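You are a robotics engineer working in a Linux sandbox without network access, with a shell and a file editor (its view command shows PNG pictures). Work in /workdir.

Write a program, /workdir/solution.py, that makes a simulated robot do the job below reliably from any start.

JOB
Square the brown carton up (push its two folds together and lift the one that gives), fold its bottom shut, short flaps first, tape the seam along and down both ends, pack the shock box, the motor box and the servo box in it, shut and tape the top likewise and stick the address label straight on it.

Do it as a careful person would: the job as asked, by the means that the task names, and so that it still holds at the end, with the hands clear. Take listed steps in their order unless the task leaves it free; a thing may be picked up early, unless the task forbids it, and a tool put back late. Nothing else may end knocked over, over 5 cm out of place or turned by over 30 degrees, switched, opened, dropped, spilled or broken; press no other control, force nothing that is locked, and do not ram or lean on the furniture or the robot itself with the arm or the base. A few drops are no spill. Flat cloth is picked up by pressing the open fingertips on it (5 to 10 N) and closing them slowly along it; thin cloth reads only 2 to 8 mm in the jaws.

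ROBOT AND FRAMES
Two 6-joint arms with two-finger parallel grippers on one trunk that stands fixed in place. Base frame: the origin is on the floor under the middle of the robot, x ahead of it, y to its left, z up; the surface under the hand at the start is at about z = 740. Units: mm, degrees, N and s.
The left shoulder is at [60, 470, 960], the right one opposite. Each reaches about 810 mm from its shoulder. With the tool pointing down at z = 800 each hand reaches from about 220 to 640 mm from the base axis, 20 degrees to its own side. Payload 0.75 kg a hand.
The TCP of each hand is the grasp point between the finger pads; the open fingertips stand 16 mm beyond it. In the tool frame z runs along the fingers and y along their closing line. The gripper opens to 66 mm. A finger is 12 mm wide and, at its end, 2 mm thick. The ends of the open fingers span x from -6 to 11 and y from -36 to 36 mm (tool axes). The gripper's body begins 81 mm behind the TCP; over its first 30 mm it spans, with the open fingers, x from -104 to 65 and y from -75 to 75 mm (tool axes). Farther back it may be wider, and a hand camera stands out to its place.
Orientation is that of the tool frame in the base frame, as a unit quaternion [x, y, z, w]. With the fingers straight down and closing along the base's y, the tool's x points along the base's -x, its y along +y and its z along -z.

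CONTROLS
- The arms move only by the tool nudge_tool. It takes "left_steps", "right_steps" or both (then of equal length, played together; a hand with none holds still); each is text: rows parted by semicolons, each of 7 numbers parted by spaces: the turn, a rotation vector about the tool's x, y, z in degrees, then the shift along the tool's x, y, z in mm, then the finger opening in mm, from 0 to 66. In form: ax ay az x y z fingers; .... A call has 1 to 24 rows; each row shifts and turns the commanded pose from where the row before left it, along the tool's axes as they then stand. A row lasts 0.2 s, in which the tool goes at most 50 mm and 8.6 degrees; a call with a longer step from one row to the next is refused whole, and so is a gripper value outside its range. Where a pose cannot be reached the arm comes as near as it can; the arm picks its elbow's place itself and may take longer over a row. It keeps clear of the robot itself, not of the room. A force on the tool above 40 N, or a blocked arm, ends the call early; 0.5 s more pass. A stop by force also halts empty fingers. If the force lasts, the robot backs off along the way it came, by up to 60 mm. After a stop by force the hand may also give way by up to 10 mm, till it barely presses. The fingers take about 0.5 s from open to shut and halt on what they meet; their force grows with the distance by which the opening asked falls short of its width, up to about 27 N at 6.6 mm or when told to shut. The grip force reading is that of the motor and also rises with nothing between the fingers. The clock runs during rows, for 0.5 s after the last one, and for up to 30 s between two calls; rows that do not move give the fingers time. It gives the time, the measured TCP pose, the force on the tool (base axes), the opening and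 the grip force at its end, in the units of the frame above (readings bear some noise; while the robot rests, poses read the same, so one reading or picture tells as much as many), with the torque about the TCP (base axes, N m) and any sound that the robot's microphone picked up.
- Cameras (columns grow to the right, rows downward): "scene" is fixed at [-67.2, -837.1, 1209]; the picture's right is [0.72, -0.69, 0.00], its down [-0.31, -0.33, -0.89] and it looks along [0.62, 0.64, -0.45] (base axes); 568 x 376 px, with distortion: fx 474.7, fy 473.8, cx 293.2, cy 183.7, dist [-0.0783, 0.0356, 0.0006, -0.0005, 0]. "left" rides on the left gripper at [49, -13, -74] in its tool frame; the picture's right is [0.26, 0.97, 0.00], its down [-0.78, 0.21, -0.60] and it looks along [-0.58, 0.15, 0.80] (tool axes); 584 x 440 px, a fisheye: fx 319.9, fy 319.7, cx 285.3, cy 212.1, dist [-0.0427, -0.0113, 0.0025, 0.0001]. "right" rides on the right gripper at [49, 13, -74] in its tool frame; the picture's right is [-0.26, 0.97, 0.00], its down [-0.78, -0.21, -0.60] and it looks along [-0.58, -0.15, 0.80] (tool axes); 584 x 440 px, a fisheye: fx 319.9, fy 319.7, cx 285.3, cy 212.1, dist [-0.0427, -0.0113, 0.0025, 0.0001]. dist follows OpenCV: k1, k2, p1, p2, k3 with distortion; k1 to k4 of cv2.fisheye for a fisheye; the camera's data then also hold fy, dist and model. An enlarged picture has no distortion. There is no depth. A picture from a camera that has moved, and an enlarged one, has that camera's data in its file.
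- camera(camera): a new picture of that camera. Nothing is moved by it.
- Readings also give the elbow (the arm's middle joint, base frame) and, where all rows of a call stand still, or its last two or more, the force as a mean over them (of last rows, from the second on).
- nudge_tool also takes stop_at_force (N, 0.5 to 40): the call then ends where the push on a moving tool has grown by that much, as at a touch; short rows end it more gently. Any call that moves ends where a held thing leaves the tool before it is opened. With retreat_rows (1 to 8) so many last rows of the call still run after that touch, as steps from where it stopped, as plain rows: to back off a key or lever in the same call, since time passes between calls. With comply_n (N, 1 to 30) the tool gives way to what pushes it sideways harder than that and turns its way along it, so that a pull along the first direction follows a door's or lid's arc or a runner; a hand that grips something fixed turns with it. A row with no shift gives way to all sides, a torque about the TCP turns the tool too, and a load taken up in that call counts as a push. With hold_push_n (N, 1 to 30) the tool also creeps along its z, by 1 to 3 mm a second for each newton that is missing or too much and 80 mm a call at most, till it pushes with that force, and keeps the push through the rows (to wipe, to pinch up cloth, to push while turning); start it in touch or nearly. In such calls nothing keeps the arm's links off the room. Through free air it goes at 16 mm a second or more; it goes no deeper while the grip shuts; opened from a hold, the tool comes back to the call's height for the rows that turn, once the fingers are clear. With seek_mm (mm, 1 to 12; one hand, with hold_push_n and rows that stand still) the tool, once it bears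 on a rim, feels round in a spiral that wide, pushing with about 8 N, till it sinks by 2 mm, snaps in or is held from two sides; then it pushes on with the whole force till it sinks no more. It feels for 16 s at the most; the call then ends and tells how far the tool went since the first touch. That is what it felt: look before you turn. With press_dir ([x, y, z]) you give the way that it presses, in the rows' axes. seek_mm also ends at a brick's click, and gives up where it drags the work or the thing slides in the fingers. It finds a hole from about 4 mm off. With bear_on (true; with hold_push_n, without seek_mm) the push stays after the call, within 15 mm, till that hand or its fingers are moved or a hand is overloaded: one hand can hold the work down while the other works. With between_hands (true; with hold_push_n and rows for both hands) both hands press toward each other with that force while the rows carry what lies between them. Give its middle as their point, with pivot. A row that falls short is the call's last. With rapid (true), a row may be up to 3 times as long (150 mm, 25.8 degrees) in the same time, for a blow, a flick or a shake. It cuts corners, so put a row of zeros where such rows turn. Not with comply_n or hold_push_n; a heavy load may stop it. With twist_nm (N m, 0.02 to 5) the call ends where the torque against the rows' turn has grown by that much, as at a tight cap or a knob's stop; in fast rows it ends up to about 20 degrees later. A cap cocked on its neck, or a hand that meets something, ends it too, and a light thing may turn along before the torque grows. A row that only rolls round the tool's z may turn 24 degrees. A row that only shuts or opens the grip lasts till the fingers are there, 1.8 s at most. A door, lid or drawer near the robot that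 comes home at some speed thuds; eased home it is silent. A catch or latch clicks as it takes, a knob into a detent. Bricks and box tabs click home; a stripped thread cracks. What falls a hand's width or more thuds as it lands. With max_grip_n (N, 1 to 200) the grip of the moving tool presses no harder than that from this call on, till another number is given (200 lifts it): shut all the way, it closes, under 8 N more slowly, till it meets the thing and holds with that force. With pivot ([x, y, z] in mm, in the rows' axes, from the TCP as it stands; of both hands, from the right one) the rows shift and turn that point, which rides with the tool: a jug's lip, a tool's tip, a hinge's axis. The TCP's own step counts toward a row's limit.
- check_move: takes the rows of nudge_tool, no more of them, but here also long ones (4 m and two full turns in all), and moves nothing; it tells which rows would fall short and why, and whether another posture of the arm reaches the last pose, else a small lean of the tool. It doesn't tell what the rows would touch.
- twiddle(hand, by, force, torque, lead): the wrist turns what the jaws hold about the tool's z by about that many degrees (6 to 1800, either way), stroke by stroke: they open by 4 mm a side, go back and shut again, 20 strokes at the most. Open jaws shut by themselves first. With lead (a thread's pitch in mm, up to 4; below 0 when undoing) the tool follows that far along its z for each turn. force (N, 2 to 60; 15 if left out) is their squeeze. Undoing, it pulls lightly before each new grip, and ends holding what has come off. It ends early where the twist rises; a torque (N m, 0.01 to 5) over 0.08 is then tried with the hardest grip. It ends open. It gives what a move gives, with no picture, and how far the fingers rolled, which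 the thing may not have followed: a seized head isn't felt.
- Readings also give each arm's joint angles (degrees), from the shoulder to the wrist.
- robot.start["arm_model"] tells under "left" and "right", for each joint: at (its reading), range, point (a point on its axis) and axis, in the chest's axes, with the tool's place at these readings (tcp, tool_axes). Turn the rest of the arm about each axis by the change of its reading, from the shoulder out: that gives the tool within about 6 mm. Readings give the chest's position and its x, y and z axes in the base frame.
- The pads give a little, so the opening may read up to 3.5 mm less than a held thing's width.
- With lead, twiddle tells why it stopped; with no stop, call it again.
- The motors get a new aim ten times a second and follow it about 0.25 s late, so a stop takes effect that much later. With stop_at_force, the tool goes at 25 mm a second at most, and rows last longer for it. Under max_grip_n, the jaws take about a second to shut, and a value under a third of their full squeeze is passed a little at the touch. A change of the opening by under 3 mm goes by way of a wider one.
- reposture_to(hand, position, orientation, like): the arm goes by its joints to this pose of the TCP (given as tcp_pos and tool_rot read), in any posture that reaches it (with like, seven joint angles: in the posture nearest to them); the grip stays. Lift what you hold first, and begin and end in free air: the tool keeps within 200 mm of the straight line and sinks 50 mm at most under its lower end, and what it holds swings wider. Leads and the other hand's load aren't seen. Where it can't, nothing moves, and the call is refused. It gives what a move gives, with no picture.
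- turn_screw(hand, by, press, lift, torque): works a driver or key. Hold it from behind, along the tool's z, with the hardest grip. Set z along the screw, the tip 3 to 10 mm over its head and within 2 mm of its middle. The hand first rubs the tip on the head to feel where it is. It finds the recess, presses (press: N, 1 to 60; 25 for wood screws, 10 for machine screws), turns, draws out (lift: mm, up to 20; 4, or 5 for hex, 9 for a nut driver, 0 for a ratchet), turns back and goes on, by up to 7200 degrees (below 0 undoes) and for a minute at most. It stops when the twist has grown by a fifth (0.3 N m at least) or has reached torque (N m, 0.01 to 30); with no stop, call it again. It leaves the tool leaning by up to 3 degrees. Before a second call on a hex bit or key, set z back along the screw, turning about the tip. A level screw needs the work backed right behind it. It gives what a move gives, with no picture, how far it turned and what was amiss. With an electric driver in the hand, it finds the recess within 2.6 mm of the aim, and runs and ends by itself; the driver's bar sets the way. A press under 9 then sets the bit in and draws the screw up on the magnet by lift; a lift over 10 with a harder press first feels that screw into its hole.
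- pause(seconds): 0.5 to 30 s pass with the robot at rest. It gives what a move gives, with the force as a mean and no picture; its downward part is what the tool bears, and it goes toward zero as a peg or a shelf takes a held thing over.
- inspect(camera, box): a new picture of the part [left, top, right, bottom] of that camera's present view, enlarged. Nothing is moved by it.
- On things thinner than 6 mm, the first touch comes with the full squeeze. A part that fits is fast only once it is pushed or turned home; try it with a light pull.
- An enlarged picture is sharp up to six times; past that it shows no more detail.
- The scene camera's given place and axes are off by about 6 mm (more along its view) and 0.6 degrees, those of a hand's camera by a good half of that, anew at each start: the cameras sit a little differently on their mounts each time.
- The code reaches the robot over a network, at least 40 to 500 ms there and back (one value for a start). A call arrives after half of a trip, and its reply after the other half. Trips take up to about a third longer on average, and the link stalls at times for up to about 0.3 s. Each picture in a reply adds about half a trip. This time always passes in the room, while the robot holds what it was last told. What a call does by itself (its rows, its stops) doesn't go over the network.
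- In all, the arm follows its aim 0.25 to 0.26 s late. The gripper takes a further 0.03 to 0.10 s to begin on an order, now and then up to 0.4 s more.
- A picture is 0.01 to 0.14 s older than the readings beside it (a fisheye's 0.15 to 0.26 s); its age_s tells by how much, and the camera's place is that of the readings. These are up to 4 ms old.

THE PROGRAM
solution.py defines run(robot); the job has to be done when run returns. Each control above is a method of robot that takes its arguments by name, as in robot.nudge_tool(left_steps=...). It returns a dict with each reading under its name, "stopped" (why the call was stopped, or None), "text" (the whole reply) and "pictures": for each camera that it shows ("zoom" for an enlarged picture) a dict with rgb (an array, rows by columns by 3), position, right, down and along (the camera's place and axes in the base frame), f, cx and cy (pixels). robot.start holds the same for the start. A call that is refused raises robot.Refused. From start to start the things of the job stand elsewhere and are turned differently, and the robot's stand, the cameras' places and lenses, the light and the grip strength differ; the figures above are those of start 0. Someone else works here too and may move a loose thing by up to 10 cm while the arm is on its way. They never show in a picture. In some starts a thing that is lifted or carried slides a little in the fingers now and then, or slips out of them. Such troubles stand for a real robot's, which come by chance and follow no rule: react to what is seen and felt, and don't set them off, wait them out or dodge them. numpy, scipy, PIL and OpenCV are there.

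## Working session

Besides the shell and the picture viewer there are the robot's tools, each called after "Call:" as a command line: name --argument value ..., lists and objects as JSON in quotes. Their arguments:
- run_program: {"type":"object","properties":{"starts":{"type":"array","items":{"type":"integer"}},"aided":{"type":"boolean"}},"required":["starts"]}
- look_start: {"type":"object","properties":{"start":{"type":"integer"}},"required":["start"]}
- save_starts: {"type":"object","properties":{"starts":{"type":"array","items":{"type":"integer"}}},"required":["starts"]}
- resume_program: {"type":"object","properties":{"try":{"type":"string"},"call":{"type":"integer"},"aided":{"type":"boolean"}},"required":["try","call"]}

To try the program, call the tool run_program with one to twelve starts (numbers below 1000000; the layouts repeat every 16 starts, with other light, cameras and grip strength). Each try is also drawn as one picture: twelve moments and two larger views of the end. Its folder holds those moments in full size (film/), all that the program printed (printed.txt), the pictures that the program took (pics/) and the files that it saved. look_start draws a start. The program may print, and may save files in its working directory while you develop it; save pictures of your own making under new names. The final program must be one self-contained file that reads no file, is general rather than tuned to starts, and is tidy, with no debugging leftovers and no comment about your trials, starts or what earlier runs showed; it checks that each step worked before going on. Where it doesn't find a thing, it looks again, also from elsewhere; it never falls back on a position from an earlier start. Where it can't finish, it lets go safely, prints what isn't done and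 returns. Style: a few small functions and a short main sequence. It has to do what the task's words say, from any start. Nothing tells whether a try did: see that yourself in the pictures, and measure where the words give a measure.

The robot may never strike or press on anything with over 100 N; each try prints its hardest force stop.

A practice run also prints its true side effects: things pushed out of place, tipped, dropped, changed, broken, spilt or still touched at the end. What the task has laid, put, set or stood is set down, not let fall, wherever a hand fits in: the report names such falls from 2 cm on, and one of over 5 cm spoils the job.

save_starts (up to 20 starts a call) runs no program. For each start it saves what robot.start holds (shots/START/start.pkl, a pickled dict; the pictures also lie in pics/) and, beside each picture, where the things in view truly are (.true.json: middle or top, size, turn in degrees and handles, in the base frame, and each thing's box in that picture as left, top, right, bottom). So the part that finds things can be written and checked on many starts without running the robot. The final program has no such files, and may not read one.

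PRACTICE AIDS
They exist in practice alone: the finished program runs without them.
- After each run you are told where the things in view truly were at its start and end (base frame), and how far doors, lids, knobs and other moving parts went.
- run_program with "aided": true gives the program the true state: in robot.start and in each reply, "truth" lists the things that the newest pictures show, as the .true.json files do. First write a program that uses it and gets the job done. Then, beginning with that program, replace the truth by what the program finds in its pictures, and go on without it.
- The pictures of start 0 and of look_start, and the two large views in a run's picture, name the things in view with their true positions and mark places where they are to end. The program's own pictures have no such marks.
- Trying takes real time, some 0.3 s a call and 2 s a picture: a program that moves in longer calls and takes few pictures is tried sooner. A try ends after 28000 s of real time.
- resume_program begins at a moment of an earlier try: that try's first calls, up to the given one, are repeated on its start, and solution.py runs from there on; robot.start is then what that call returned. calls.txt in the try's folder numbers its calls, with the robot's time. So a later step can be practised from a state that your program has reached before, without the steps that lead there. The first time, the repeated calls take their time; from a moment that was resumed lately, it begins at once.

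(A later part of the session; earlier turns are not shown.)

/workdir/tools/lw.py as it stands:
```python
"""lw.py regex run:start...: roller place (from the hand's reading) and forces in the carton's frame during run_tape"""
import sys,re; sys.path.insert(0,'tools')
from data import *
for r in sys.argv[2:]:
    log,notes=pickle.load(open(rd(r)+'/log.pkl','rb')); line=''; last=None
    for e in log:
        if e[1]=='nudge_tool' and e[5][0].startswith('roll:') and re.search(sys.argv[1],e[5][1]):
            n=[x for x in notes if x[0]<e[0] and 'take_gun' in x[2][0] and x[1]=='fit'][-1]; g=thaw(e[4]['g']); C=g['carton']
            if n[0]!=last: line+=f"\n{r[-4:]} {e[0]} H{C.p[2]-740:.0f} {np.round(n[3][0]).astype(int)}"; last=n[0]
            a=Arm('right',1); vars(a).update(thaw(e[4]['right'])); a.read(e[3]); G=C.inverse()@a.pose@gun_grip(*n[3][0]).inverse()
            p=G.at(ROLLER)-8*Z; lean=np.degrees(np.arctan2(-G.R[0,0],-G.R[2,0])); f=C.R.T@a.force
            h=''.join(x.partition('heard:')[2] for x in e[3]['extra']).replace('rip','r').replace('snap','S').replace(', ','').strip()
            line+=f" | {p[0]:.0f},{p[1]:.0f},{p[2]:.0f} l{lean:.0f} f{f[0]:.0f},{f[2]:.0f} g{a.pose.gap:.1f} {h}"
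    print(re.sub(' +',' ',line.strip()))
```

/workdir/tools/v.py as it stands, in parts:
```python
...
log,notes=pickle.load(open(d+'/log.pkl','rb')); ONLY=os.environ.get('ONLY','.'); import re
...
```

Call:
run_program --starts '[1604,1615,1600,1614,1602,1603,1606,1607,1609,1610,1611,1613]' --aided true

```text
start 1604: the program ran to its end; ended at 384 s after 174 calls; force stops 0; side effects: none; picture: runs/066_start1604/film.png
truly, at the start (base frame, mm): brown carton middle [354.0, -149.0, 742.0], turned -85.0 degrees; shock box middle [294.0, 186.0, 758.0], turned 70.0 degrees; brown carton inside top [310.0, -153.0, 818.0], turned -85.0 degrees; motor box middle [390.0, 214.0, 767.0], turned 70.0 degrees; servo box middle [349.0, 106.0, 762.0], turned 70.0 degrees; address label middle [518.0, 12.0, 815.0], turned -84.0 degrees; brown carton left wall middle [352.0, -119.0, 748.0], turned to 2.0 degrees (shut 90.0, open 0.0); brown carton left bottom flap middle [267.0, -126.0, 748.0], turned to 0.0 degrees (shut 90.0, open 0.0); brown carton front bottom flap middle [266.0, -157.0, 742.0], turned to 0.0 degrees (shut 90.0, open 0.0); brown carton left top flap middle [436.0, -112.0, 748.0], turned to 0.0 degrees (shut 90.0, open 0.0); brown carton front top flap middle [443.0, -142.0, 742.0], turned to 0.0 degrees (shut 90.0, open 0.0); spares board middle [337.0, 181.0, 743.0], turned 70.0 degrees; brown carton back wall middle [367.0, -299.0, 751.0], turned to 178.0 degrees (shut 90.0, open 0.0); brown carton back bottom flap middle [278.0, -306.0, 751.0], turned to 0.0 degrees (shut 90.0, open 0.0); brown carton back top flap middle [455.0, -291.0, 751.0], turned to 0.0 degrees (shut 90.0, open 0.0); label feeder middle [544.0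, 15.0, 777.0], turned -84.0 degrees
truly, at the end (base frame, mm): brown carton middle [296.0, -265.0, 866.0], turned -61.0 degrees; shock box middle [294.0, 186.0, 758.0], turned 70.0 degrees; brown carton inside top [363.0, -227.0, 911.0], turned -61.0 degrees; motor box middle [390.0, 214.0, 767.0], turned 70.0 degrees; servo box middle [349.0, 106.0, 762.0], turned 70.0 degrees; address label middle [518.0, 12.0, 815.0], turned -84.0 degrees; brown carton right bottom flap middle [400.0, -290.0, 911.0], turned to 93.0 degrees (shut 90.0, open 0.0); brown carton right wall middle [417.0, -324.0, 866.0], turned to 87.4 degrees (shut 90.0, open 0.0); brown carton front bottom flap middle [323.0, -250.0, 940.0], turned to 52.4 degrees (shut 90.0, open 0.0); brown carton back bottom flap middle [407.0, -210.0, 941.0], turned to 52.2 degrees (shut 90.0, open 0.0); brown carton back wall middle [434.0, -196.0, 866.0], turned to 92.6 degrees (shut 90.0, open 0.0); brown carton right top flap middle [417.0, -324.0, 782.0], turned to 0.0 degrees (shut 90.0, open 0.0); brown carton left bottom flap middle [330.0, -171.0, 911.0], turned to 93.3 degrees (shut 90.0, open 0.0); brown carton front top flap middle [297.0, -264.0, 778.0], turned to 2.0 degrees (shut 90.0, open 0.0); brown carton back top flap middle [434.0, -196.0, 778.0], turned to -0.1 degrees (shut 90.0, open 0.0); brown carton left wall middle [313.0, -137.0, 866.0], turned to 87.4 degrees (shut 90.0, open 0.0)
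truly, parts that move: brown carton left wall turns from 90 (shut) to 0 (open) degrees: 2 at the start, 2 to 135 on the way, 87.4 at the end; brown carton left bottom flap turns from 90 (shut) to 0 (open) degrees: 0 at the start, 0 to 155.4 on the way, 93.3 at the end; brown carton front bottom flap turns from 90 (shut) to 0 (open) degrees: 0 at the start, -2.9 to 90.4 on the way, 52.4 at the end; brown carton left top flap turns from 90 (shut) to 0 (open) degrees: 0 at the start, 0 to 0.9 on the way, 0.8 at the end; brown carton front top flap turns from 90 (shut) to 0 (open) degrees: 0 at the start, -1.2 to 2.5 on the way, 2 at the end; brown carton back wall turns from 90 (shut) to 0 (open) degrees: 178 at the start, 45 to 178 on the way, 92.6 at the end; brown carton back bottom flap turns from 90 (shut) to 0 (open) degrees: 0 at the start, -54.6 to 90.4 on the way, 52.2 at the end; brown carton back top flap turns from 90 (shut) to 0 (open) degrees: 0 at the start, -0.2 to 3.4 on the way, -0.1 at the end

start 1615: the program ran to its end; ended at 616 s after 269 calls; force stops 1, the hardest at 40 N; side effects: tape gun on the floor; picture: runs/066_start1615/film.png
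truly, at the start (base frame, mm): shock box middle [464.0, -8.0, 758.0], turned -81.0 degrees; brown carton inside top [443.0, -324.0, 818.0], turned -84.0 degrees; motor box middle [395.0, -80.0, 767.0], turned -81.0 degrees; servo box middle [376.0, 35.0, 762.0], turned -81.0 degrees; address label middle [611.0, -78.0, 815.0], turned -91.0 degrees; brown carton left bottom flap middle [400.0, -299.0, 748.0], turned to 0.0 degrees (shut 90.0, open 0.0); brown carton front bottom flap middle [399.0, -329.0, 742.0], turned to 0.0 degrees (shut 90.0, open 0.0); brown carton back bottom flap middle [415.0, -478.0, 751.0], turned to 0.0 degrees (shut 90.0, open 0.0); brown carton left wall middle [485.0, -290.0, 748.0], turned to 2.0 degrees (shut 90.0, open 0.0); brown carton back wall middle [503.0, -469.0, 751.0], turned to 178.0 degrees (shut 90.0, open 0.0); brown carton left top flap middle [569.0, -281.0, 748.0], turned to 0.0 degrees (shut 90.0, open 0.0); brown carton front top flap middle [576.0, -311.0, 742.0], turned to 0.0 degrees (shut 90.0, open 0.0); brown carton back top flap middle [592.0, -460.0, 751.0], turned to 0.0 degrees (shut 90.0, open 0.0)
truly, at the end (base frame, mm): brown carton middle [320.0, -377.0, 866.0], turned -65.0 degrees; shock box middle [464.0, -7.0, 758.0], turned -81.0 degrees; brown carton inside top [389.0, -344.0, 911.0], turned -65.0 degrees; motor box middle [395.0, -78.0, 767.0], turned -81.0 degrees; servo box middle [376.0, 36.0, 762.0], turned -81.0 degrees; address label middle [611.0, -78.0, 815.0], turned -91.0 degrees; brown carton left bottom flap middle [360.0, -286.0, 911.0], turned to 92.8 degrees (shut 90.0, open 0.0); brown carton left wall middle [345.0, -251.0, 866.0], turned to 87.4 degrees (shut 90.0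, open 0.0); brown carton front bottom flap middle [354.0, -361.0, 917.0], turned to 90.4 degrees (shut 90.0, open 0.0); brown carton back bottom flap middle [427.0, -334.0, 917.0], turned to 90.3 degrees (shut 90.0, open 0.0); brown carton back wall middle [461.0, -317.0, 866.0], turned to 92.6 degrees (shut 90.0, open 0.0); brown carton right bottom flap middle [421.0, -409.0, 913.0], turned to 90.7 degrees (shut 90.0, open 0.0); brown carton left top flap middle [344.0, -250.0, 781.0], turned to -0.7 degrees (shut 90.0, open 0.0); brown carton right wall middle [436.0, -444.0, 866.0], turned to 87.4 degrees (shut 90.0, open 0.0); brown carton front top flap middle [319.0, -378.0, 778.0], turned to -0.6 degrees (shut 90.0, open 0.0); brown carton back top flap middle [458.0, -319.0, 778.0], turned to 5.2 degrees (shut 90.0, open 0.0)
truly, parts that move: brown carton left bottom flap turns from 90 (shut) to 0 (open) degrees: 0 at the start, 0 to 155.2 on the way, 92.8 at the end; brown carton front bottom flap turns from 90 (shut) to 0 (open) degrees: 0 at the start, -3.5 to 90.4 on the way, 90.4 at the end; brown carton back bottom flap turns from 90 (shut) to 0 (open) degrees: 0 at the start, -56.2 to 90.4 on the way, 90.3 at the end; brown carton left wall turns from 90 (shut) to 0 (open) degrees: 2 at the start, 2 to 135 on the way, 87.4 at the end; brown carton back wall turns from 90 (shut) to 0 (open) degrees: 178 at the start, 45 to 178 on the way, 92.6 at the end; brown carton left top flap turns from 90 (shut) to 0 (open) degrees: 0 at the start, -5.3 to 7.7 on the way, -0.7 at the end; brown carton front top flap turns from 90 (shut) to 0 (open) degrees: 0 at the start, -3.6 to 3 on the way, -0.6 at the end; brown carton back top flap turns from 90 (shut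) to 0 (open) degrees: 0 at the start, 0 to 9.9 on the way, 5.2 at the end

start 1600: the simulator could not run this start; take another

start 1614: the simulator could not run this start; take another

start 1602: the program ran to its end; ended at 1326 s after 473 calls; force stops 0; side effects: none; picture: runs/066_start1602/film.png
truly, at the start (base frame, mm): brown carton middle [383.0, -174.0, 742.0], turned -86.0 degrees; shock box middle [338.0, 175.0, 758.0], turned 76.0 degrees; brown carton inside top [338.0, -178.0, 818.0], turned -86.0 degrees; motor box middle [430.0, 214.0, 767.0], turned 76.0 degrees; servo box middle [402.0, 101.0, 762.0], turned 76.0 degrees; address label middle [575.0, 6.0, 815.0], turned -103.0 degrees; brown carton left wall middle [380.0, -144.0, 748.0], turned to 2.0 degrees (shut 90.0, open 0.0); brown carton left bottom flap middle [296.0, -151.0, 748.0], turned to 0.0 degrees (shut 90.0, open 0.0); brown carton front bottom flap middle [294.0, -181.0, 742.0], turned to 0.0 degrees (shut 90.0, open 0.0); brown carton left top flap middle [465.0, -138.0, 748.0], turned to 0.0 degrees (shut 90.0, open 0.0); spares board middle [381.0, 174.0, 743.0], turned 76.0 degrees; brown carton front top flap middle [471.0, -168.0, 742.0], turned to 0.0 degrees (shut 90.0, open 0.0); brown carton back wall middle [394.0, -324.0, 751.0], turned to 178.0 degrees (shut 90.0, open 0.0); brown carton back bottom flap middle [306.0, -331.0, 751.0], turned to 0.0 degrees (shut 90.0, open 0.0); brown carton back top flap middle [483.0, -317.0, 751.0], turned to 0.0 degrees (shut 90.0, open 0.0); label feeder middle [600.0, 0.0, 777.0], turned -103.0 degrees
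truly, at the end (base frame, mm): brown carton middle [436.0, -197.0, 792.0], turned -62.0 degrees; address label middle [379.0, -225.0, 847.0], turned -154.0 degrees; brown carton left top flap middle [338.0, -173.0, 839.0], turned to 90.7 degrees (shut 90.0, open 0.0); brown carton right top flap middle [400.0, -295.0, 838.0], turned to 91.7 degrees (shut 90.0, open 0.0); brown carton left wall middle [319.0, -140.0, 792.0], turned to 88.6 degrees (shut 90.0, open 0.0); brown carton right wall middle [418.0, -329.0, 792.0], turned to 88.6 degrees (shut 90.0, open 0.0); red tape gun middle [450.0, -552.0, 769.0], turned 8.0 degrees; brown carton back top flap middle [335.0, -254.0, 843.0], turned to 89.8 degrees (shut 90.0, open 0.0); brown carton front top flap middle [402.0, -215.0, 843.0], turned to 90.4 degrees (shut 90.0, open 0.0); brown carton back wall middle [302.0, -271.0, 792.0], turned to 91.4 degrees (shut 90.0, open 0.0); spares board middle [381.0, 174.0, 743.0], turned 76.0 degrees; label feeder middle [600.0, 0.0, 777.0], turned -103.0 degrees
truly, parts that move: brown carton left wall turns from 90 (shut) to 0 (open) degrees: 2 at the start, 2 to 135 on the way, 88.6 at the end; brown carton left bottom flap turns from 90 (shut) to 0 (open) degrees: 0 at the start, 0 to 155.6 on the way, 89.7 at the end; brown carton front bottom flap turns from 90 (shut) to 0 (open) degrees: 0 at the start, -3.2 to 90.4 on the way, 90 at the end; brown carton left top flap turns from 90 (shut) to 0 (open) degrees: 0 at the start, -73.4 to 141.2 on the way, 90.7 at the end; brown carton front top flap turns from 90 (shut) to 0 (open) degrees: 0 at the start, -109.3 to 90.4 on the way, 90.4 at the end; brown carton back wall turns from 90 (shut) to 0 (open) degrees: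 178 at the start, 45 to 178 on the way, 91.4 at the end; brown carton back bottom flap turns from 90 (shut) to 0 (open) degrees: 0 at the start, -55.1 to 90.4 on the way, 90 at the end; brown carton back top flap turns from 90 (shut) to 0 (open) degrees: 0 at the start, -22.2 to 90.4 on the way, 89.8 at the end

start 1603: the program ran to its end; ended at 906 s after 327 calls; force stops 0; side effects: none; picture: runs/066_start1603/film.png
truly, at the start (base frame, mm): brown carton middle [430.0, -216.0, 742.0], turned -72.0 degrees; shock box middle [395.0, 44.0, 758.0], turned 92.0 degrees; brown carton inside top [388.0, -230.0, 818.0], turned -72.0 degrees; motor box middle [473.0, 106.0, 767.0], turned 92.0 degrees; servo box middle [477.0, -9.0, 762.0], turned 92.0 degrees; address label middle [608.0, -36.0, 815.0], turned -120.0 degrees; spares board middle [436.0, 55.0, 743.0], turned 92.0 degrees; brown carton back bottom flap middle [392.0, -386.0, 751.0], turned to 0.0 degrees (shut 90.0, open 0.0); brown carton front bottom flap middle [346.0, -243.0, 742.0], turned to 0.0 degrees (shut 90.0, open 0.0); brown carton left bottom flap middle [340.0, -213.0, 748.0], turned to 0.0 degrees (shut 90.0, open 0.0); brown carton back wall middle [477.0, -358.0, 751.0], turned to 178.0 degrees (shut 90.0, open 0.0); brown carton left wall middle [421.0, -187.0, 748.0], turned to 2.0 degrees (shut 90.0, open 0.0); brown carton left top flap middle [501.0, -161.0, 748.0], turned to 0.0 degrees (shut 90.0, open 0.0); brown carton back top flap middle [561.0, -331.0, 751.0], turned to 0.0 degrees (shut 90.0, open 0.0); label feeder middle [631.0, -49.0, 777.0], turned -120.0 degrees; brown carton front top flap middle [515.0, -188.0, 742.0], turned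 to 0.0 degrees (shut 90.0, open 0.0)
truly, at the end (base frame, mm): brown carton middle [313.0, -321.0, 866.0], turned -64.0 degrees; shock box middle [395.0, 44.0, 758.0], turned 92.0 degrees; brown carton inside top [382.0, -287.0, 911.0], turned -64.0 degrees; motor box middle [473.0, 106.0, 767.0], turned 92.0 degrees; servo box middle [477.0, -9.0, 762.0], turned 92.0 degrees; address label middle [608.0, -36.0, 815.0], turned -120.0 degrees; brown carton left bottom flap middle [352.0, -229.0, 913.0], turned to 90.0 degrees (shut 90.0, open 0.0); brown carton front bottom flap middle [348.0, -304.0, 917.0], turned to 90.3 degrees (shut 90.0, open 0.0); brown carton back bottom flap middle [420.0, -275.0, 917.0], turned to 90.3 degrees (shut 90.0, open 0.0); brown carton left wall middle [336.0, -194.0, 866.0], turned to 87.4 degrees (shut 90.0, open 0.0); brown carton right bottom flap middle [415.0, -350.0, 913.0], turned to 90.1 degrees (shut 90.0, open 0.0); brown carton back wall middle [454.0, -258.0, 866.0], turned to 92.6 degrees (shut 90.0, open 0.0); brown carton left top flap middle [337.0, -194.0, 782.0], turned to 1.1 degrees (shut 90.0, open 0.0); brown carton right wall middle [431.0, -385.0, 866.0], turned to 87.4 degrees (shut 90.0, open 0.0); brown carton front top flap middle [313.0, -321.0, 778.0], turned to -0.1 degrees (shut 90.0, open 0.0); brown carton back top flap middle [453.0, -259.0, 778.0], turned to 1.2 degrees (shut 90.0, open 0.0)
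truly, parts that move: brown carton back bottom flap turns from 90 (shut) to 0 (open) degrees: 0 at the start, -51 to 90.4 on the way, 90.3 at the end; brown carton front bottom flap turns from 90 (shut) to 0 (open) degrees: 0 at the start, -1.5 to 90.3 on the way, 90.3 at the end; brown carton left bottom flap turns from 90 (shut) to 0 (open) degrees: 0 at the start, 0 to 143.1 on the way, 90 at the end; brown carton back wall turns from 90 (shut) to 0 (open) degrees: 178 at the start, 45 to 178 on the way, 92.6 at the end; brown carton left wall turns from 90 (shut) to 0 (open) degrees: 2 at the start, 2 to 135 on the way, 87.4 at the end; brown carton left top flap turns from 90 (shut) to 0 (open) degrees: 0 at the start, -0.1 to 2 on the way, 1.1 at the end; brown carton back top flap turns from 90 (shut) to 0 (open) degrees: 0 at the start, -0.3 to 7.2 on the way, 1.2 at the end; brown carton front top flap turns from 90 (shut) to 0 (open) degrees: 0 at the start, -5.4 to 2.5 on the way, -0.1 at the end

start 1606: the program ran to its end; ended at 1256 s after 467 calls; force stops 0; side effects: none; picture: runs/066_start1606/film.png
truly, at the start (base frame, mm): brown carton middle [503.0, -113.0, 742.0], turned -97.0 degrees; shock box middle [409.0, 196.0, 758.0], turned -77.0 degrees; brown carton inside top [459.0, -108.0, 818.0], turned -97.0 degrees; motor box middle [344.0, 120.0, 767.0], turned -77.0 degrees; servo box middle [319.0, 233.0, 762.0], turned -77.0 degrees; address label middle [585.0, 154.0, 815.0], turned -96.0 degrees; brown carton front bottom flap middle [415.0, -103.0, 742.0], turned to 0.0 degrees (shut 90.0, open 0.0); brown carton left bottom flap middle [423.0, -73.0, 748.0], turned to 0.0 degrees (shut 90.0, open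 0.0); brown carton back bottom flap middle [398.0, -252.0, 751.0], turned to 0.0 degrees (shut 90.0, open 0.0); brown carton left wall middle [507.0, -83.0, 748.0], turned to 2.0 degrees (shut 90.0, open 0.0); brown carton back wall middle [486.0, -262.0, 751.0], turned to 178.0 degrees (shut 90.0, open 0.0); spares board middle [370.0, 177.0, 743.0], turned -77.0 degrees; brown carton left top flap middle [591.0, -93.0, 748.0], turned to 0.0 degrees (shut 90.0, open 0.0); brown carton front top flap middle [592.0, -124.0, 742.0], turned to 0.0 degrees (shut 90.0, open 0.0); brown carton back top flap middle [574.0, -273.0, 751.0], turned to 0.0 degrees (shut 90.0, open 0.0); red tape gun middle [435.0, -467.0, 769.0], turned -4.0 degrees
truly, at the end (base frame, mm): brown carton middle [439.0, -174.0, 792.0], turned -60.0 degrees; address label middle [386.0, -192.0, 847.0], turned -152.0 degrees; brown carton right top flap middle [407.0, -274.0, 838.0], turned to 91.8 degrees (shut 90.0, open 0.0); brown carton left top flap middle [339.0, -154.0, 839.0], turned to 90.0 degrees (shut 90.0, open 0.0); red tape gun middle [447.0, -489.0, 769.0], turned -19.0 degrees; brown carton right wall middle [427.0, -306.0, 792.0], turned to 88.7 degrees (shut 90.0, open 0.0); brown carton left wall middle [319.0, -121.0, 792.0], turned to 88.7 degrees (shut 90.0, open 0.0); brown carton back top flap middle [340.0, -235.0, 843.0], turned to 89.8 degrees (shut 90.0, open 0.0); brown carton front top flap middle [406.0, -193.0, 843.0], turned to 90.3 degrees (shut 90.0, open 0.0); brown carton back wall middle [307.0, -254.0, 792.0], turned to 91.3 degrees (shut 90.0, open 0.0); spares board middle [371.0, 177.0, 743.0], turned -77.0 degrees; brown carton back bottom flap middle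 [340.0, -235.0, 742.0], turned to 90.0 degrees (shut 90.0, open 0.0); brown carton front bottom flap middle [406.0, -193.0, 742.0], turned to 90.0 degrees (shut 90.0, open 0.0); label feeder middle [611.0, 151.0, 777.0], turned -96.0 degrees
truly, parts that move: brown carton front bottom flap turns from 90 (shut) to 0 (open) degrees: 0 at the start, -2.5 to 90.5 on the way, 90 at the end; brown carton left bottom flap turns from 90 (shut) to 0 (open) degrees: 0 at the start, 0 to 159.7 on the way, 89.7 at the end; brown carton back bottom flap turns from 90 (shut) to 0 (open) degrees: 0 at the start, -54.8 to 90.4 on the way, 90 at the end; brown carton left wall turns from 90 (shut) to 0 (open) degrees: 2 at the start, 2 to 135 on the way, 88.7 at the end; brown carton back wall turns from 90 (shut) to 0 (open) degrees: 178 at the start, 45 to 178 on the way, 91.3 at the end; brown carton left top flap turns from 90 (shut) to 0 (open) degrees: 0 at the start, -74.5 to 141.3 on the way, 90 at the end; brown carton front top flap turns from 90 (shut) to 0 (open) degrees: 0 at the start, -114.1 to 90.4 on the way, 90.3 at the end; brown carton back top flap turns from 90 (shut) to 0 (open) degrees: 0 at the start, -21.3 to 90.4 on the way, 89.8 at the end

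start 1607: the simulator could not run this start; take another

start 1609: the program ran to its end; ended at 1624 s after 560 calls; force stops 0; side effects: none; picture: runs/066_start1609/film.png
truly, at the start (base frame, mm): brown carton middle [398.0, -119.0, 742.0], turned -89.0 degrees; shock box middle [346.0, 209.0, 758.0], turned 100.0 degrees; brown carton inside top [353.0, -120.0, 818.0], turned -89.0 degrees; motor box middle [415.0, 282.0, 767.0], turned 100.0 degrees; servo box middle [435.0, 168.0, 762.0], turned 100.0 degrees; address label middle [581.0, 99.0, 815.0], turned -93.0 degrees; spares board middle [386.0, 226.0, 743.0], turned 100.0 degrees; brown carton left bottom flap middle [312.0, -91.0, 748.0], turned to 0.0 degrees (shut 90.0, open 0.0); brown carton front bottom flap middle [309.0, -121.0, 742.0], turned to 0.0 degrees (shut 90.0, open 0.0); brown carton left wall middle [397.0, -89.0, 748.0], turned to 2.0 degrees (shut 90.0, open 0.0); label feeder middle [607.0, 98.0, 777.0], turned -93.0 degrees; brown carton left top flap middle [482.0, -88.0, 748.0], turned to 0.0 degrees (shut 90.0, open 0.0); brown carton back bottom flap middle [312.0, -271.0, 751.0], turned to 0.0 degrees (shut 90.0, open 0.0); brown carton back wall middle [401.0, -269.0, 751.0], turned to 178.0 degrees (shut 90.0, open 0.0); brown carton front top flap middle [486.0, -118.0, 742.0], turned to 0.0 degrees (shut 90.0, open 0.0); brown carton back top flap middle [490.0, -267.0, 751.0], turned to 0.0 degrees (shut 90.0, open 0.0)
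truly, at the end (base frame, mm): brown carton middle [436.0, -171.0, 792.0], turned -59.0 degrees; address label middle [382.0, -194.0, 847.0], turned -150.0 degrees; brown carton left top flap middle [337.0, -152.0, 839.0], turned to 90.0 degrees (shut 90.0, open 0.0); brown carton right top flap middle [406.0, -271.0, 839.0], turned to 90.6 degrees (shut 90.0, open 0.0); red tape gun middle [451.0, -449.0, 769.0], turned 18.0 degrees; brown carton left wall middle [316.0, -120.0, 792.0], turned to 88.6 degrees (shut 90.0, open 0.0); brown carton right wall middle [426.0, -303.0, 792.0], turned to 88.6 degrees (shut 90.0, open 0.0); brown carton front top flap middle [404.0, -190.0, 843.0], turned to 90.3 degrees (shut 90.0, open 0.0); brown carton back top flap middle [339.0, -233.0, 843.0], turned to 89.7 degrees (shut 90.0, open 0.0); brown carton back wall middle [306.0, -252.0, 792.0], turned to 91.4 degrees (shut 90.0, open 0.0); spares board middle [386.0, 226.0, 743.0], turned 100.0 degrees; label feeder middle [607.0, 98.0, 777.0], turned -93.0 degrees
truly, parts that move: brown carton left bottom flap turns from 90 (shut) to 0 (open) degrees: 0 at the start, 0 to 161.3 on the way, 89.7 at the end; brown carton front bottom flap turns from 90 (shut) to 0 (open) degrees: 0 at the start, -2.2 to 90.5 on the way, 90 at the end; brown carton left wall turns from 90 (shut) to 0 (open) degrees: 2 at the start, 2 to 135 on the way, 88.6 at the end; brown carton left top flap turns from 90 (shut) to 0 (open) degrees: 0 at the start, -72.1 to 141.2 on the way, 90 at the end; brown carton back bottom flap turns from 90 (shut) to 0 (open) degrees: 0 at the start, -55.1 to 90.4 on the way, 90 at the end; brown carton back wall turns from 90 (shut) to 0 (open) degrees: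 178 at the start, 45 to 178 on the way, 91.4 at the end; brown carton front top flap turns from 90 (shut) to 0 (open) degrees: 0 at the start, -114.1 to 90.3 on the way, 90.3 at the end; brown carton back top flap turns from 90 (shut) to 0 (open) degrees: 0 at the start, -21.9 to 90.4 on the way, 89.7 at the end

start 1610: the program ran to its end; ended at 1417 s after 537 calls; force stops 0; side effects: none; picture: runs/066_start1610/film.png
truly, at the start (base frame, mm): brown carton middle [432.0, -230.0, 742.0], turned -99.0 degrees; shock box middle [412.0, 207.0, 758.0], turned -92.0 degrees; brown carton inside top [388.0, -223.0, 818.0], turned -99.0 degrees; motor box middle [330.0, 150.0, 767.0], turned -92.0 degrees; servo box middle [334.0, 266.0, 762.0], turned -92.0 degrees; address label middle [536.0, 26.0, 815.0], turned -87.0 degrees; brown carton left wall middle [437.0, -201.0, 748.0], turned to 2.0 degrees (shut 90.0, open 0.0); brown carton left bottom flap middle [353.0, -187.0, 748.0], turned to 0.0 degrees (shut 90.0, open 0.0); brown carton front bottom flap middle [345.0, -216.0, 742.0], turned to 0.0 degrees (shut 90.0, open 0.0); brown carton left top flap middle [521.0, -214.0, 748.0], turned to 0.0 degrees (shut 90.0, open 0.0); brown carton front top flap middle [520.0, -245.0, 742.0], turned to 0.0 degrees (shut 90.0, open 0.0); brown carton back wall middle [408.0, -378.0, 751.0], turned to 178.0 degrees (shut 90.0, open 0.0); brown carton back bottom flap middle [321.0, -364.0, 751.0], turned to 0.0 degrees (shut 90.0, open 0.0); brown carton back top flap middle [496.0, -393.0, 751.0], turned to 0.0 degrees (shut 90.0, open 0.0); spares board middle [370.0, 199.0, 743.0], turned -92.0 degrees; label feeder middle [562.0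, 28.0, 777.0], turned -87.0 degrees
truly, at the end (base frame, mm): brown carton middle [446.0, -188.0, 792.0], turned -62.0 degrees; address label middle [391.0, -213.0, 847.0], turned -153.0 degrees; brown carton left top flap middle [347.0, -164.0, 839.0], turned to 90.0 degrees (shut 90.0, open 0.0); brown carton right top flap middle [410.0, -286.0, 838.0], turned to 91.8 degrees (shut 90.0, open 0.0); brown carton left wall middle [328.0, -131.0, 792.0], turned to 88.7 degrees (shut 90.0, open 0.0); brown carton right wall middle [429.0, -320.0, 792.0], turned to 88.7 degrees (shut 90.0, open 0.0); brown carton front top flap middle [412.0, -206.0, 843.0], turned to 90.3 degrees (shut 90.0, open 0.0); brown carton back top flap middle [345.0, -245.0, 843.0], turned to 89.7 degrees (shut 90.0, open 0.0); red tape gun middle [473.0, -569.0, 769.0], turned 4.0 degrees; brown carton back wall middle [312.0, -263.0, 792.0], turned to 91.3 degrees (shut 90.0, open 0.0); label feeder middle [562.0, 28.0, 777.0], turned -87.0 degrees; spares board middle [370.0, 199.0, 743.0], turned -92.0 degrees
truly, parts that move: brown carton left wall turns from 90 (shut) to 0 (open) degrees: 2 at the start, 2 to 135 on the way, 88.7 at the end; brown carton left bottom flap turns from 90 (shut) to 0 (open) degrees: 0 at the start, 0 to 158.3 on the way, 89.7 at the end; brown carton front bottom flap turns from 90 (shut) to 0 (open) degrees: 0 at the start, -1.9 to 90.4 on the way, 90 at the end; brown carton left top flap turns from 90 (shut) to 0 (open) degrees: 0 at the start, -73.2 to 141.1 on the way, 90 at the end; brown carton front top flap turns from 90 (shut) to 0 (open) degrees: 0 at the start, -111.4 to 90.4 on the way, 90.3 at the end; brown carton back wall turns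 from 90 (shut) to 0 (open) degrees: 178 at the start, 45 to 178 on the way, 91.3 at the end; brown carton back bottom flap turns from 90 (shut) to 0 (open) degrees: 0 at the start, -55.5 to 90.4 on the way, 90 at the end; brown carton back top flap turns from 90 (shut) to 0 (open) degrees: 0 at the start, -21.4 to 90.4 on the way, 89.7 at the end

start 1611: the program ran to its end; ended at 1556 s after 509 calls; force stops 0; side effects: none; picture: runs/066_start1611/film.png
truly, at the start (base frame, mm): brown carton middle [486.0, -229.0, 742.0], turned -102.0 degrees; shock box middle [405.0, 49.0, 758.0], turned -104.0 degrees; brown carton inside top [442.0, -220.0, 818.0], turned -102.0 degrees; motor box middle [313.0, 10.0, 767.0], turned -104.0 degrees; servo box middle [341.0, 122.0, 762.0], turned -104.0 degrees; address label middle [525.0, 11.0, 815.0], turned -78.0 degrees; brown carton back wall middle [454.0, -376.0, 751.0], turned to 178.0 degrees (shut 90.0, open 0.0); brown carton back bottom flap middle [367.0, -357.0, 751.0], turned to 0.0 degrees (shut 90.0, open 0.0); spares board middle [362.0, 49.0, 743.0], turned -104.0 degrees; brown carton back top flap middle [541.0, -394.0, 751.0], turned to 0.0 degrees (shut 90.0, open 0.0); brown carton left wall middle [492.0, -200.0, 748.0], turned to 2.0 degrees (shut 90.0, open 0.0); brown carton front bottom flap middle [399.0, -210.0, 742.0], turned to 0.0 degrees (shut 90.0, open 0.0); brown carton left bottom flap middle [409.0, -182.0, 748.0], turned to 0.0 degrees (shut 90.0, open 0.0); brown carton front top flap middle [572.0, -248.0, 742.0], turned to 0.0 degrees (shut 90.0, open 0.0); brown carton left top flap middle [575.0, -217.0, 748.0], turned to 0.0 degrees (shut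 90.0, open 0.0); red tape gun middle [436.0, -556.0, 769.0], turned 6.0 degrees
truly, at the end (base frame, mm): brown carton middle [442.0, -242.0, 792.0], turned -64.0 degrees; address label middle [390.0, -265.0, 847.0], turned -156.0 degrees; brown carton left top flap middle [344.0, -214.0, 839.0], turned to 90.0 degrees (shut 90.0, open 0.0); brown carton right top flap middle [402.0, -339.0, 838.0], turned to 91.7 degrees (shut 90.0, open 0.0); brown carton left wall middle [327.0, -180.0, 792.0], turned to 88.7 degrees (shut 90.0, open 0.0); brown carton right wall middle [419.0, -373.0, 792.0], turned to 88.7 degrees (shut 90.0, open 0.0); brown carton front top flap middle [407.0, -258.0, 843.0], turned to 90.3 degrees (shut 90.0, open 0.0); red tape gun middle [463.0, -545.0, 769.0], turned 11.0 degrees; brown carton back top flap middle [339.0, -295.0, 843.0], turned to 89.7 degrees (shut 90.0, open 0.0); spares board middle [362.0, 49.0, 743.0], turned -104.0 degrees; label feeder middle [551.0, 16.0, 777.0], turned -78.0 degrees; brown carton back wall middle [304.0, -311.0, 792.0], turned to 91.3 degrees (shut 90.0, open 0.0)
truly, parts that move: brown carton back wall turns from 90 (shut) to 0 (open) degrees: 178 at the start, 45 to 178 on the way, 91.3 at the end; brown carton back bottom flap turns from 90 (shut) to 0 (open) degrees: 0 at the start, -55.9 to 90.4 on the way, 90 at the end; brown carton back top flap turns from 90 (shut) to 0 (open) degrees: 0 at the start, -21.5 to 90.4 on the way, 89.7 at the end; brown carton left wall turns from 90 (shut) to 0 (open) degrees: 2 at the start, 2 to 135 on the way, 88.7 at the end; brown carton front bottom flap turns from 90 (shut) to 0 (open) degrees: 0 at the start, -2.6 to 90.4 on the way, 90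 at the end; brown carton left bottom flap turns from 90 (shut) to 0 (open) degrees: 0 at the start, 0 to 154 on the way, 89.7 at the end; brown carton front top flap turns from 90 (shut) to 0 (open) degrees: 0 at the start, -109.1 to 90.4 on the way, 90.3 at the end; brown carton left top flap turns from 90 (shut) to 0 (open) degrees: 0 at the start, -69.3 to 141.1 on the way, 90 at the end

start 1613: the program ran to its end; ended at 1435 s after 536 calls; force stops 0; side effects: none; picture: runs/066_start1613/film.png
truly, at the start (base frame, mm): brown carton middle [462.0, -220.0, 742.0], turned -103.0 degrees; shock box middle [393.0, 105.0, 758.0], turned -76.0 degrees; brown carton inside top [419.0, -210.0, 818.0], turned -103.0 degrees; motor box middle [330.0, 27.0, 767.0], turned -76.0 degrees; servo box middle [302.0, 140.0, 762.0], turned -76.0 degrees; address label middle [544.0, 35.0, 815.0], turned -90.0 degrees; spares board middle [355.0, 85.0, 743.0], turned -76.0 degrees; brown carton left bottom flap middle [386.0, -172.0, 748.0], turned to 0.0 degrees (shut 90.0, open 0.0); brown carton front bottom flap middle [376.0, -201.0, 742.0], turned to 0.0 degrees (shut 90.0, open 0.0); brown carton left wall middle [469.0, -191.0, 748.0], turned to 2.0 degrees (shut 90.0, open 0.0); brown carton back bottom flap middle [342.0, -347.0, 751.0], turned to 0.0 degrees (shut 90.0, open 0.0); label feeder middle [570.0, 35.0, 777.0], turned -90.0 degrees; brown carton back wall middle [429.0, -367.0, 751.0], turned to 178.0 degrees (shut 90.0, open 0.0); brown carton left top flap middle [552.0, -210.0, 748.0], turned to 0.0 degrees (shut 90.0, open 0.0); brown carton front top flap middle [549.0, -240.0, 742.0], turned to 0.0 degrees (shut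 90.0, open 0.0); brown carton back top flap middle [516.0, -386.0, 751.0], turned to 0.0 degrees (shut 90.0, open 0.0)
truly, at the end (base frame, mm): brown carton middle [435.0, -219.0, 792.0], turned -65.0 degrees; address label middle [380.0, -239.0, 847.0], turned -155.0 degrees; brown carton right top flap middle [394.0, -316.0, 838.0], turned to 91.7 degrees (shut 90.0, open 0.0); brown carton left top flap middle [337.0, -191.0, 839.0], turned to 90.0 degrees (shut 90.0, open 0.0); brown carton right wall middle [410.0, -350.0, 792.0], turned to 88.6 degrees (shut 90.0, open 0.0); brown carton back top flap middle [331.0, -271.0, 843.0], turned to 89.9 degrees (shut 90.0, open 0.0); brown carton left wall middle [320.0, -156.0, 792.0], turned to 88.6 degrees (shut 90.0, open 0.0); brown carton front top flap middle [400.0, -235.0, 843.0], turned to 90.3 degrees (shut 90.0, open 0.0); red tape gun middle [483.0, -579.0, 769.0], turned 4.0 degrees; spares board middle [355.0, 85.0, 743.0], turned -76.0 degrees; brown carton back wall middle [297.0, -287.0, 792.0], turned to 91.4 degrees (shut 90.0, open 0.0); label feeder middle [570.0, 35.0, 777.0], turned -90.0 degrees
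truly, parts that move: brown carton left bottom flap turns from 90 (shut) to 0 (open) degrees: 0 at the start, 0 to 154 on the way, 89.7 at the end; brown carton front bottom flap turns from 90 (shut) to 0 (open) degrees: 0 at the start, -2.8 to 90.4 on the way, 90 at the end; brown carton left wall turns from 90 (shut) to 0 (open) degrees: 2 at the start, 2 to 135 on the way, 88.6 at the end; brown carton back bottom flap turns from 90 (shut) to 0 (open) degrees: 0 at the start, -53.7 to 90.4 on the way, 90 at the end; brown carton back wall turns from 90 (shut) to 0 (open) degrees: 178 at the start, 45 to 178 on the way, 91.4 at the end; brown carton left top flap turns from 90 (shut) to 0 (open) degrees: 0 at the start, -71.4 to 141.2 on the way, 90 at the end; brown carton front top flap turns from 90 (shut) to 0 (open) degrees: 0 at the start, -108.6 to 90.4 on the way, 90.3 at the end; brown carton back top flap turns from 90 (shut) to 0 (open) degrees: 0 at the start, -21.6 to 90.4 on the way, 89.9 at the end
```

```bash
cd /workdir; cat > tools/fails.sh <<'E'
for d in runs/$(printf %03d $1)_*; do s=${d##*start}; [ -f $d/log.pkl ] && { echo -n "$s: "; ONLY='FAIL|x$' python3 tools/v.py $1:$s t 0 9999 | grep -E '^[0-9]+ (FAIL|x .*(stopped|reach|thud))' | sed 's/require:19 //; s/FAIL //' | cut -c1-${2:-150} | tr '\n' ';'; echo; }; done
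E
bash tools/fails.sh 66; ls runs/066_start1600 runs/066_start1607 2>&1 | head
```

```text
1602: 
1603: 160 run_tape:1040 ('the tape does not take on the right end',);202 run_tape:1040 ('the tape does not take on the right end',);267 tape_seam:1093 ('the tape has a gap',);312 run_tape:1040 ('the tape does not take on the right end',);326 main:0 ('tape the bottom',);
1604: 124 hold_seam:923 ('a long flap has sprung back',);136 x travel:291 bend_long_fl:897 right hand out of reach, approached as far as the arm can: row 18 (row 18: joint 5 at its end (1 is at the shoulder);137 check_reply:287 travel:291 ('a hand cannot reach its place',);142 x let_go:717 right hand out of reach, approached as far as the arm can: row 4 (row 4: joint 5 at its end (1 is at the shoulder); short by 11.0 mm ;143 check_reply:287 let_go:717 ('a hand cannot reach its place',);149 x travel:291 bend_long_fl:897 right hand out of reach, approached as far as the arm can: row 18 (row 18: joint 5 at its end (1 is at the shoulder);150 check_reply:287 travel:291 ('a hand cannot reach its place',);155 x let_go:717 right hand out of reach, approached as far as the arm can: row 4 (row 4: joint 5 at its end (1 is at the shoulder); short by 11.0 mm ;156 check_reply:287 let_go:717 ('a hand cannot reach its place',);162 x travel:291 bend_long_fl:897 right hand out of reach, approached as far as the arm can: row 18 (row 18: joint 5 at its end (1 is at the shoulder);163 check_reply:287 travel:291 ('a hand cannot reach its place',);168 x let_go:717 right hand out of reach, approached as far as the arm can: row 4 (row 4: joint 5 at its end (1 is at the shoulder); short by 11.0 mm ;169 check_reply:287 let_go:717 ('a hand cannot reach its place',);173 main:0 ("fold the bottom's long flaps",);
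1606: 
1609: 160 run_tape:1060 ('the tape is not cut',);289 spread_far_f:974 ('the far flap has sprung back',);
1610: 152 run_tape:1040 ('the tape does not take on the right end',);486 x travel:291 stick_label:1227 left hand out of reach, approached as far as the arm can: row 17 (row 17: the arm can't take that pose from this pos;487 check_reply:287 travel:291 ('a hand cannot reach its place',);
1611: 176 tape_seam:1093 ('the tape has a gap',);
1613: 175 tape_seam:1093 ('the tape has a gap',);439 x take_gun:1009 tape_seam:1082 stopped in row 12 (right hand): the held thing left the tool; the commanded pose is now the measured one;441 check_reply:281 take_gun:1009 ('stopped in row 12 (right hand): the held thing left the tool; the commanded pose is now the measured one',);
1615: 154 run_tape:1040 ('the tape does not take on the right end',);204 run_tape:1059 ('the tape does not take on the left end',);206 x travel:291 put_gun_back:1069 stopped in row 13 (left hand): the force on the tool passed its limit at 40 N (the readings are from after the stop;208 check_reply:281 travel:291 ('stopped in row 13 (left hand): the force on the tool passed its limit at 40 N (the readings are from after the stop);;210 x let_go:717 left hand out of reach, approached as far as the arm can: row 6 (row 6: the arm would meet the other arm; short by 10.0 mm and 0.0 de;211 check_reply:281 let_go:717 ('stopped in row 7 (left hand): the arm was blocked (hand on the other arm); the commanded pose is now the measured one;216 x let_go:715 heard: thud;241 find:676 ('the tape gun is not in sight',);244 x let_go:717 right hand out of reach, approached as far as the arm can: row 13 (row 13: joint 5 at its end (1 is at the shoulder); short by 5.0 mm;245 check_reply:287 let_go:717 ('a hand cannot reach its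 place',);261 find:676 ('the tape gun is not in sight',);268 main:0 ('tape the bottom',);
runs/066_start1600:
pics
printed.txt
solution.py

runs/066_start1607:
pics
printed.txt
solution.py
```

```bash
cd /workdir; python3 tools/lw.py ':103[89]' 66:1603 66:1610 66:1615 66:1602 66:1606 66:1609 66:1611 66:1613| cut -c1-300; echo;  python3 tools/lw.py ':105[6-9]|:106[01]' 66:1603 66:1610 66:1615 66:1602 66:1606 66:1609 66:1611 66:1613| cut -c1-250; ALL=1 python3 tools/amb2.py 66 | cut -c1-110
```

```text
1603 153 H171 [48 13 -4] | -91,2,-26 l-14 f-5,-8 g24.0 | -89,3,2 l-14 f-4,-7 g24.0 | -86,4,-25 l-15 f-5,-8 g24.4 | -84,3,3 l-15 f-5,-8 g24.4 | -77,4,-23 l-15 f-7,-8 g25.9 | -74,4,4 l-16 f-6,-8 g25.9 
1603 195 H171 [49 11 -2] | -92,5,-20 l-14 f-4,-8 g24.2 | -91,3,2 l-14 f-5,-8 g24.2 r | -87,5,-20 l-14 f-6,-8 g25.1 | -85,5,3 l-15 f-5,-9 g25.1 | -77,6,-18 l-15 f-6,-8 g26.1 | -76,5,5 l-16 f-5,-8 g26.1 
1603 237 H171 [51 7 2] | -97,4,-24 l-13 f-4,-8 g24.0 r | -95,4,3 l-13 f-4,-7 g24.0 r
1603 305 H171 [49 11 -3] | -92,4,-21 l-14 f-4,-8 g24.1 r | -91,2,2 l-14 f-5,-8 g24.1 | -87,4,-21 l-14 f-6,-8 g24.5 | -85,3,3 l-15 f-6,-7 g24.5 | -80,4,-20 l-15 f-6,-8 g25.5 | -77,4,4 l-15 f-5,-7 g25.5
1610 145 H171 [48 9 -4] | -94,5,-25 l-13 f-6,-8 g24.6 r | -94,5,2 l-14 f-6,-8 g24.6 | -87,5,-25 l-14 f-7,-8 g25.5 | -86,4,2 l-14 f-6,-8 g25.6 | -78,6,-23 l-15 f-7,-10 g26.5 | -76,4,3 l-15 f-7,-8 g26.8 
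1610 186 H171 [50 6 -2] | -99,5,-25 l-13 f-7,-7 g24.1 r | -99,3,1 l-13 f-6,-7 g24.1 r
1610 450 H101 [49 9 -4] | -99,6,-23 l-13 f-6,-8 g23.3 rSr | -100,4,-3 l-13 f-5,-8 g23.3 r
1615 147 H171 [ 47 9 -10] | -91,3,-20 l-14 f-5,-8 g23.4 r | -89,3,4 l-14 f-5,-8 g23.4 | -86,5,-20 l-14 f-5,-8 g23.9 r | -84,3,4 l-15 f-5,-8 g23.9 | -75,7,-19 l-16 f-5,-9 g24.2 | -73,4,4 l-16 f-6,-8 g24.3 
1615 189 H171 [48 9 -8] | -95,3,-23 l-13 f-5,-9 g23.3 r | -93,1,3 l-14 f-5,-6 g23.4 r
1602 145 H171 [50 15 0] | -105,5,-27 l-12 f-8,-9 g23.0 r | -103,5,0 l-12 f-7,-8 g23.0 rr
1602 406 H101 [53 12 4] | -103,5,-27 l-11 f-8,-9 g23.0 rSr | -103,4,-6 l-11 f-7,-9 g23.0 r
1606 144 H171 [47 12 -4] | -107,5,-25 l-11 f-8,-9 g23.3 r | -107,4,-3 l-11 f-8,-7 g23.3 r
1606 401 H101 [40 10 -3] | -100,5,-26 l-12 f-7,-9 g23.6 Sr | -100,3,-4 l-12 f-7,-9 g23.6 r
1609 144 H171 [36 10 -4] | -102,4,-23 l-12 f-8,-7 g23.4 r | -101,4,-2 l-13 f-8,-9 g23.5 r
1609 206 H171 [45 10 -4] | -105,5,-26 l-12 f-7,-8 g23.1 r | -102,5,2 l-13 f-7,-8 g23.1 rr
1609 493 H101 [37 9 -1] | -99,3,-19 l-13 f-6,-9 g23.4 rSr | -99,3,0 l-13 f-7,-8 g23.4 r
1611 147 H171 [50 13 -5] | -98,5,-21 l-13 f-6,-8 g23.7 r | -98,2,3 l-13 f-6,-7 g23.7 r
1611 214 H171 [52 9 -3] | -100,5,-20 l-13 f-6,-8 g23.7 r | -99,4,3 l-13 f-6,-8 g23.7 r
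1611 443 H101 [52 10 -3] | -97,4,-22 l-13 f-7,-9 g24.3 Sr | -96,4,-0 l-13 f-6,-8 g24.5 r
1613 146 H171 [49 14 -5] | -100,5,-25 l-13 f-7,-8 g24.2 r | -97,2,2 l-13 f-5,-8 g24.4 r
1613 213 H171 [50 11 -4] | -98,5,-21 l-13 f-7,-9 g24.1 r | -98,4,1 l-13 f-6,-8 g24.1 r
1613 468 H101 [50 12 -4] | -99,5,-25 l-13 f-7,-9 g23.8 rSr | -99,4,-3 l-13 f-6,-8 g23.8 r

1603 250 H171 [51 7 2] | 101,3,-36 l67 f7,-1 g23.4 Sr | 96,3,-43 l46 f10,-5 g23.4 S
1610 199 H171 [50 6 -2] | 102,3,-35 l67 f7,-1 g23.6 r | 97,3,-43 l46 f10,-5 g23.6 S
1610 463 H101 [49 9 -4] | 101,2,-38 l67 f6,-2 g25.2 rrSr | 97,3,-46 l46 f11,-4 g25.2 rS
1615 202 H171 [48 9 -8] | 91,1,-23 l70 f3,2 g21.6 | 91,1,-22 l70 f5,3 g21.6
1602 157 H171 [50 15 0] | 109,5,-39 l66 f7,-2 g22.9 rr | 103,5,-45 l45 f12,-5 g23.1 S
1602 418 H101 [53 12 4] | 113,3,-43 l66 f9,-2 g22.9 rrrSr | 108,2,-51 l45 f13,-5 g22.9 S
1606 156 H171 [47 12 -4] | 107,4,-38 l67 f5,-2 g22.2 rr | 102,3,-46 l46 f11,-5 g22.4 S
1606 413 H101 [40 10 -3] | 110,3,-40 l67 f8,-2 g22.7 rrrSr | 104,4,-48 l46 f11,-7 g22.9 S
1609 156 H171 [36 10 -4] | 107,4,-37 l67 f7,-1 g23.8 rr | 99,2,-40 l47 f11,-2 g23.8 | 103,0,-40 l39 f11,-1 g23.8 | 108,0,-39 l32 f12,1 g23.8 | 112,-1,-37 l24 f13,3 g23.8 
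1609 218 H171 [45 10 -4] | 106,4,-40 l66 f7,-1 g23.1 rr | 100,4,-45 l46 f12,-5 g23.0 S
1609 505 H101 [37 9 -1] | 106,4,-38 l67 f6,-1 g23.7 rrrSr | 100,2,-45 l46 f10,-7 g23.9 S
1611 159 H171 [50 13 -5] | 106,4,-39 l67 f7,-1 g24.9 Sr | 100,2,-39 l46 f11,-2 g24.8 S
1611 227 H171 [52 9 -3] | 107,4,-40 l67 f8,-0 g23.7 rr | 101,5,-44 l45 f10,-4 g24.1 S
1611 455 H101 [52 10 -3] | 112,7,-39 l66 f6,-1 g25.5 rrSr | 105,5,-39 l46 f11,-4 g25.7 S
1613 158 H171 [49 14 -5] | 106,2,-37 l67 f7,-1 g24.5 Sr | 102,2,-40 l46 f11,-2 g24.6 S
1613 225 H171 [50 11 -4] | 104,4,-37 l67 f6,-2 g24.5 r | 98,3,-40 l46 f10,-3 g24.5 S
1613 480 H101 [50 12 -4] | 105,4,-42 l67 f7,-1 g24.7 rSr | 102,3,-45 l46 f11,-4 g25.1 S
1602 174 H171 | l 76 75 72 65 67 55 5 2 top 63 65 60 | r 16 15 15 17 14 14 4 1 top 40 56 59
1602 435 H101 | l 63 63 58 53 51 48 41 35 top 65 66 67 | r 36 34 30 31 33 33 32 33 top 63 55 35
1603 267 H171 | l 5 75 82 78 77 56 3 1 top 61 64 58 | r 36 32 18 16 19 17 6 1 top 25 43 48
1606 173 H171 | l 76 74 69 66 65 51 6 1 top 62 66 64 | r 32 32 33 33 37 18 2 1 top 72 67 51
1606 430 H101 | l 60 58 54 46 44 41 37 34 top 62 66 65 | r 31 32 30 32 33 35 32 35 top 74 67 45
1609 235 H171 | l 78 76 72 72 70 64 14 1 top 60 62 62 | r 39 37 36 36 40 43 15 1 top 45 44 29
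1609 522 H101 | l 65 63 59 53 47 44 44 34 top 59 62 62 | r 38 38 32 34 33 31 33 32 top 45 39 20
1610 216 H171 | l 72 70 68 66 64 52 3 1 top 66 68 63 | r 14 15 15 15 12 12 5 2 top 65 72 70
1610 480 H101 | l 54 50 47 45 41 39 37 32 top 67 66 65 | r 33 33 36 37 39 41 43 42 top 13 11 21
1611 176 H171 | l 2 15 70 67 63 60 40 5 top 68 67 62 | r 42 43 42 31 15 8 4 6 top 25 58 77
1611 244 H171 | l 74 69 66 61 64 61 38 3 top 69 68 63 | r 43 43 44 43 34 12 5 4 top 25 59 79
1611 472 H101 | l 55 53 51 47 44 42 41 36 top 66 68 65 | r 38 34 37 37 37 35 37 37 top 81 78 62
1613 175 H171 | l 7 60 71 67 64 54 5 1 top 62 66 64 | r 15 13 14 13 18 22 12 2 top 40 57 63
1613 242 H171 | l 74 68 64 63 64 52 7 0 top 64 66 63 | r 14 13 13 14 15 18 12 3 top 37 55 61
1613 497 H101 | l 60 57 54 48 46 42 39 30 top 63 67 66 | r 31 31 27 30 34 34 33 32 top 69 64 48
```

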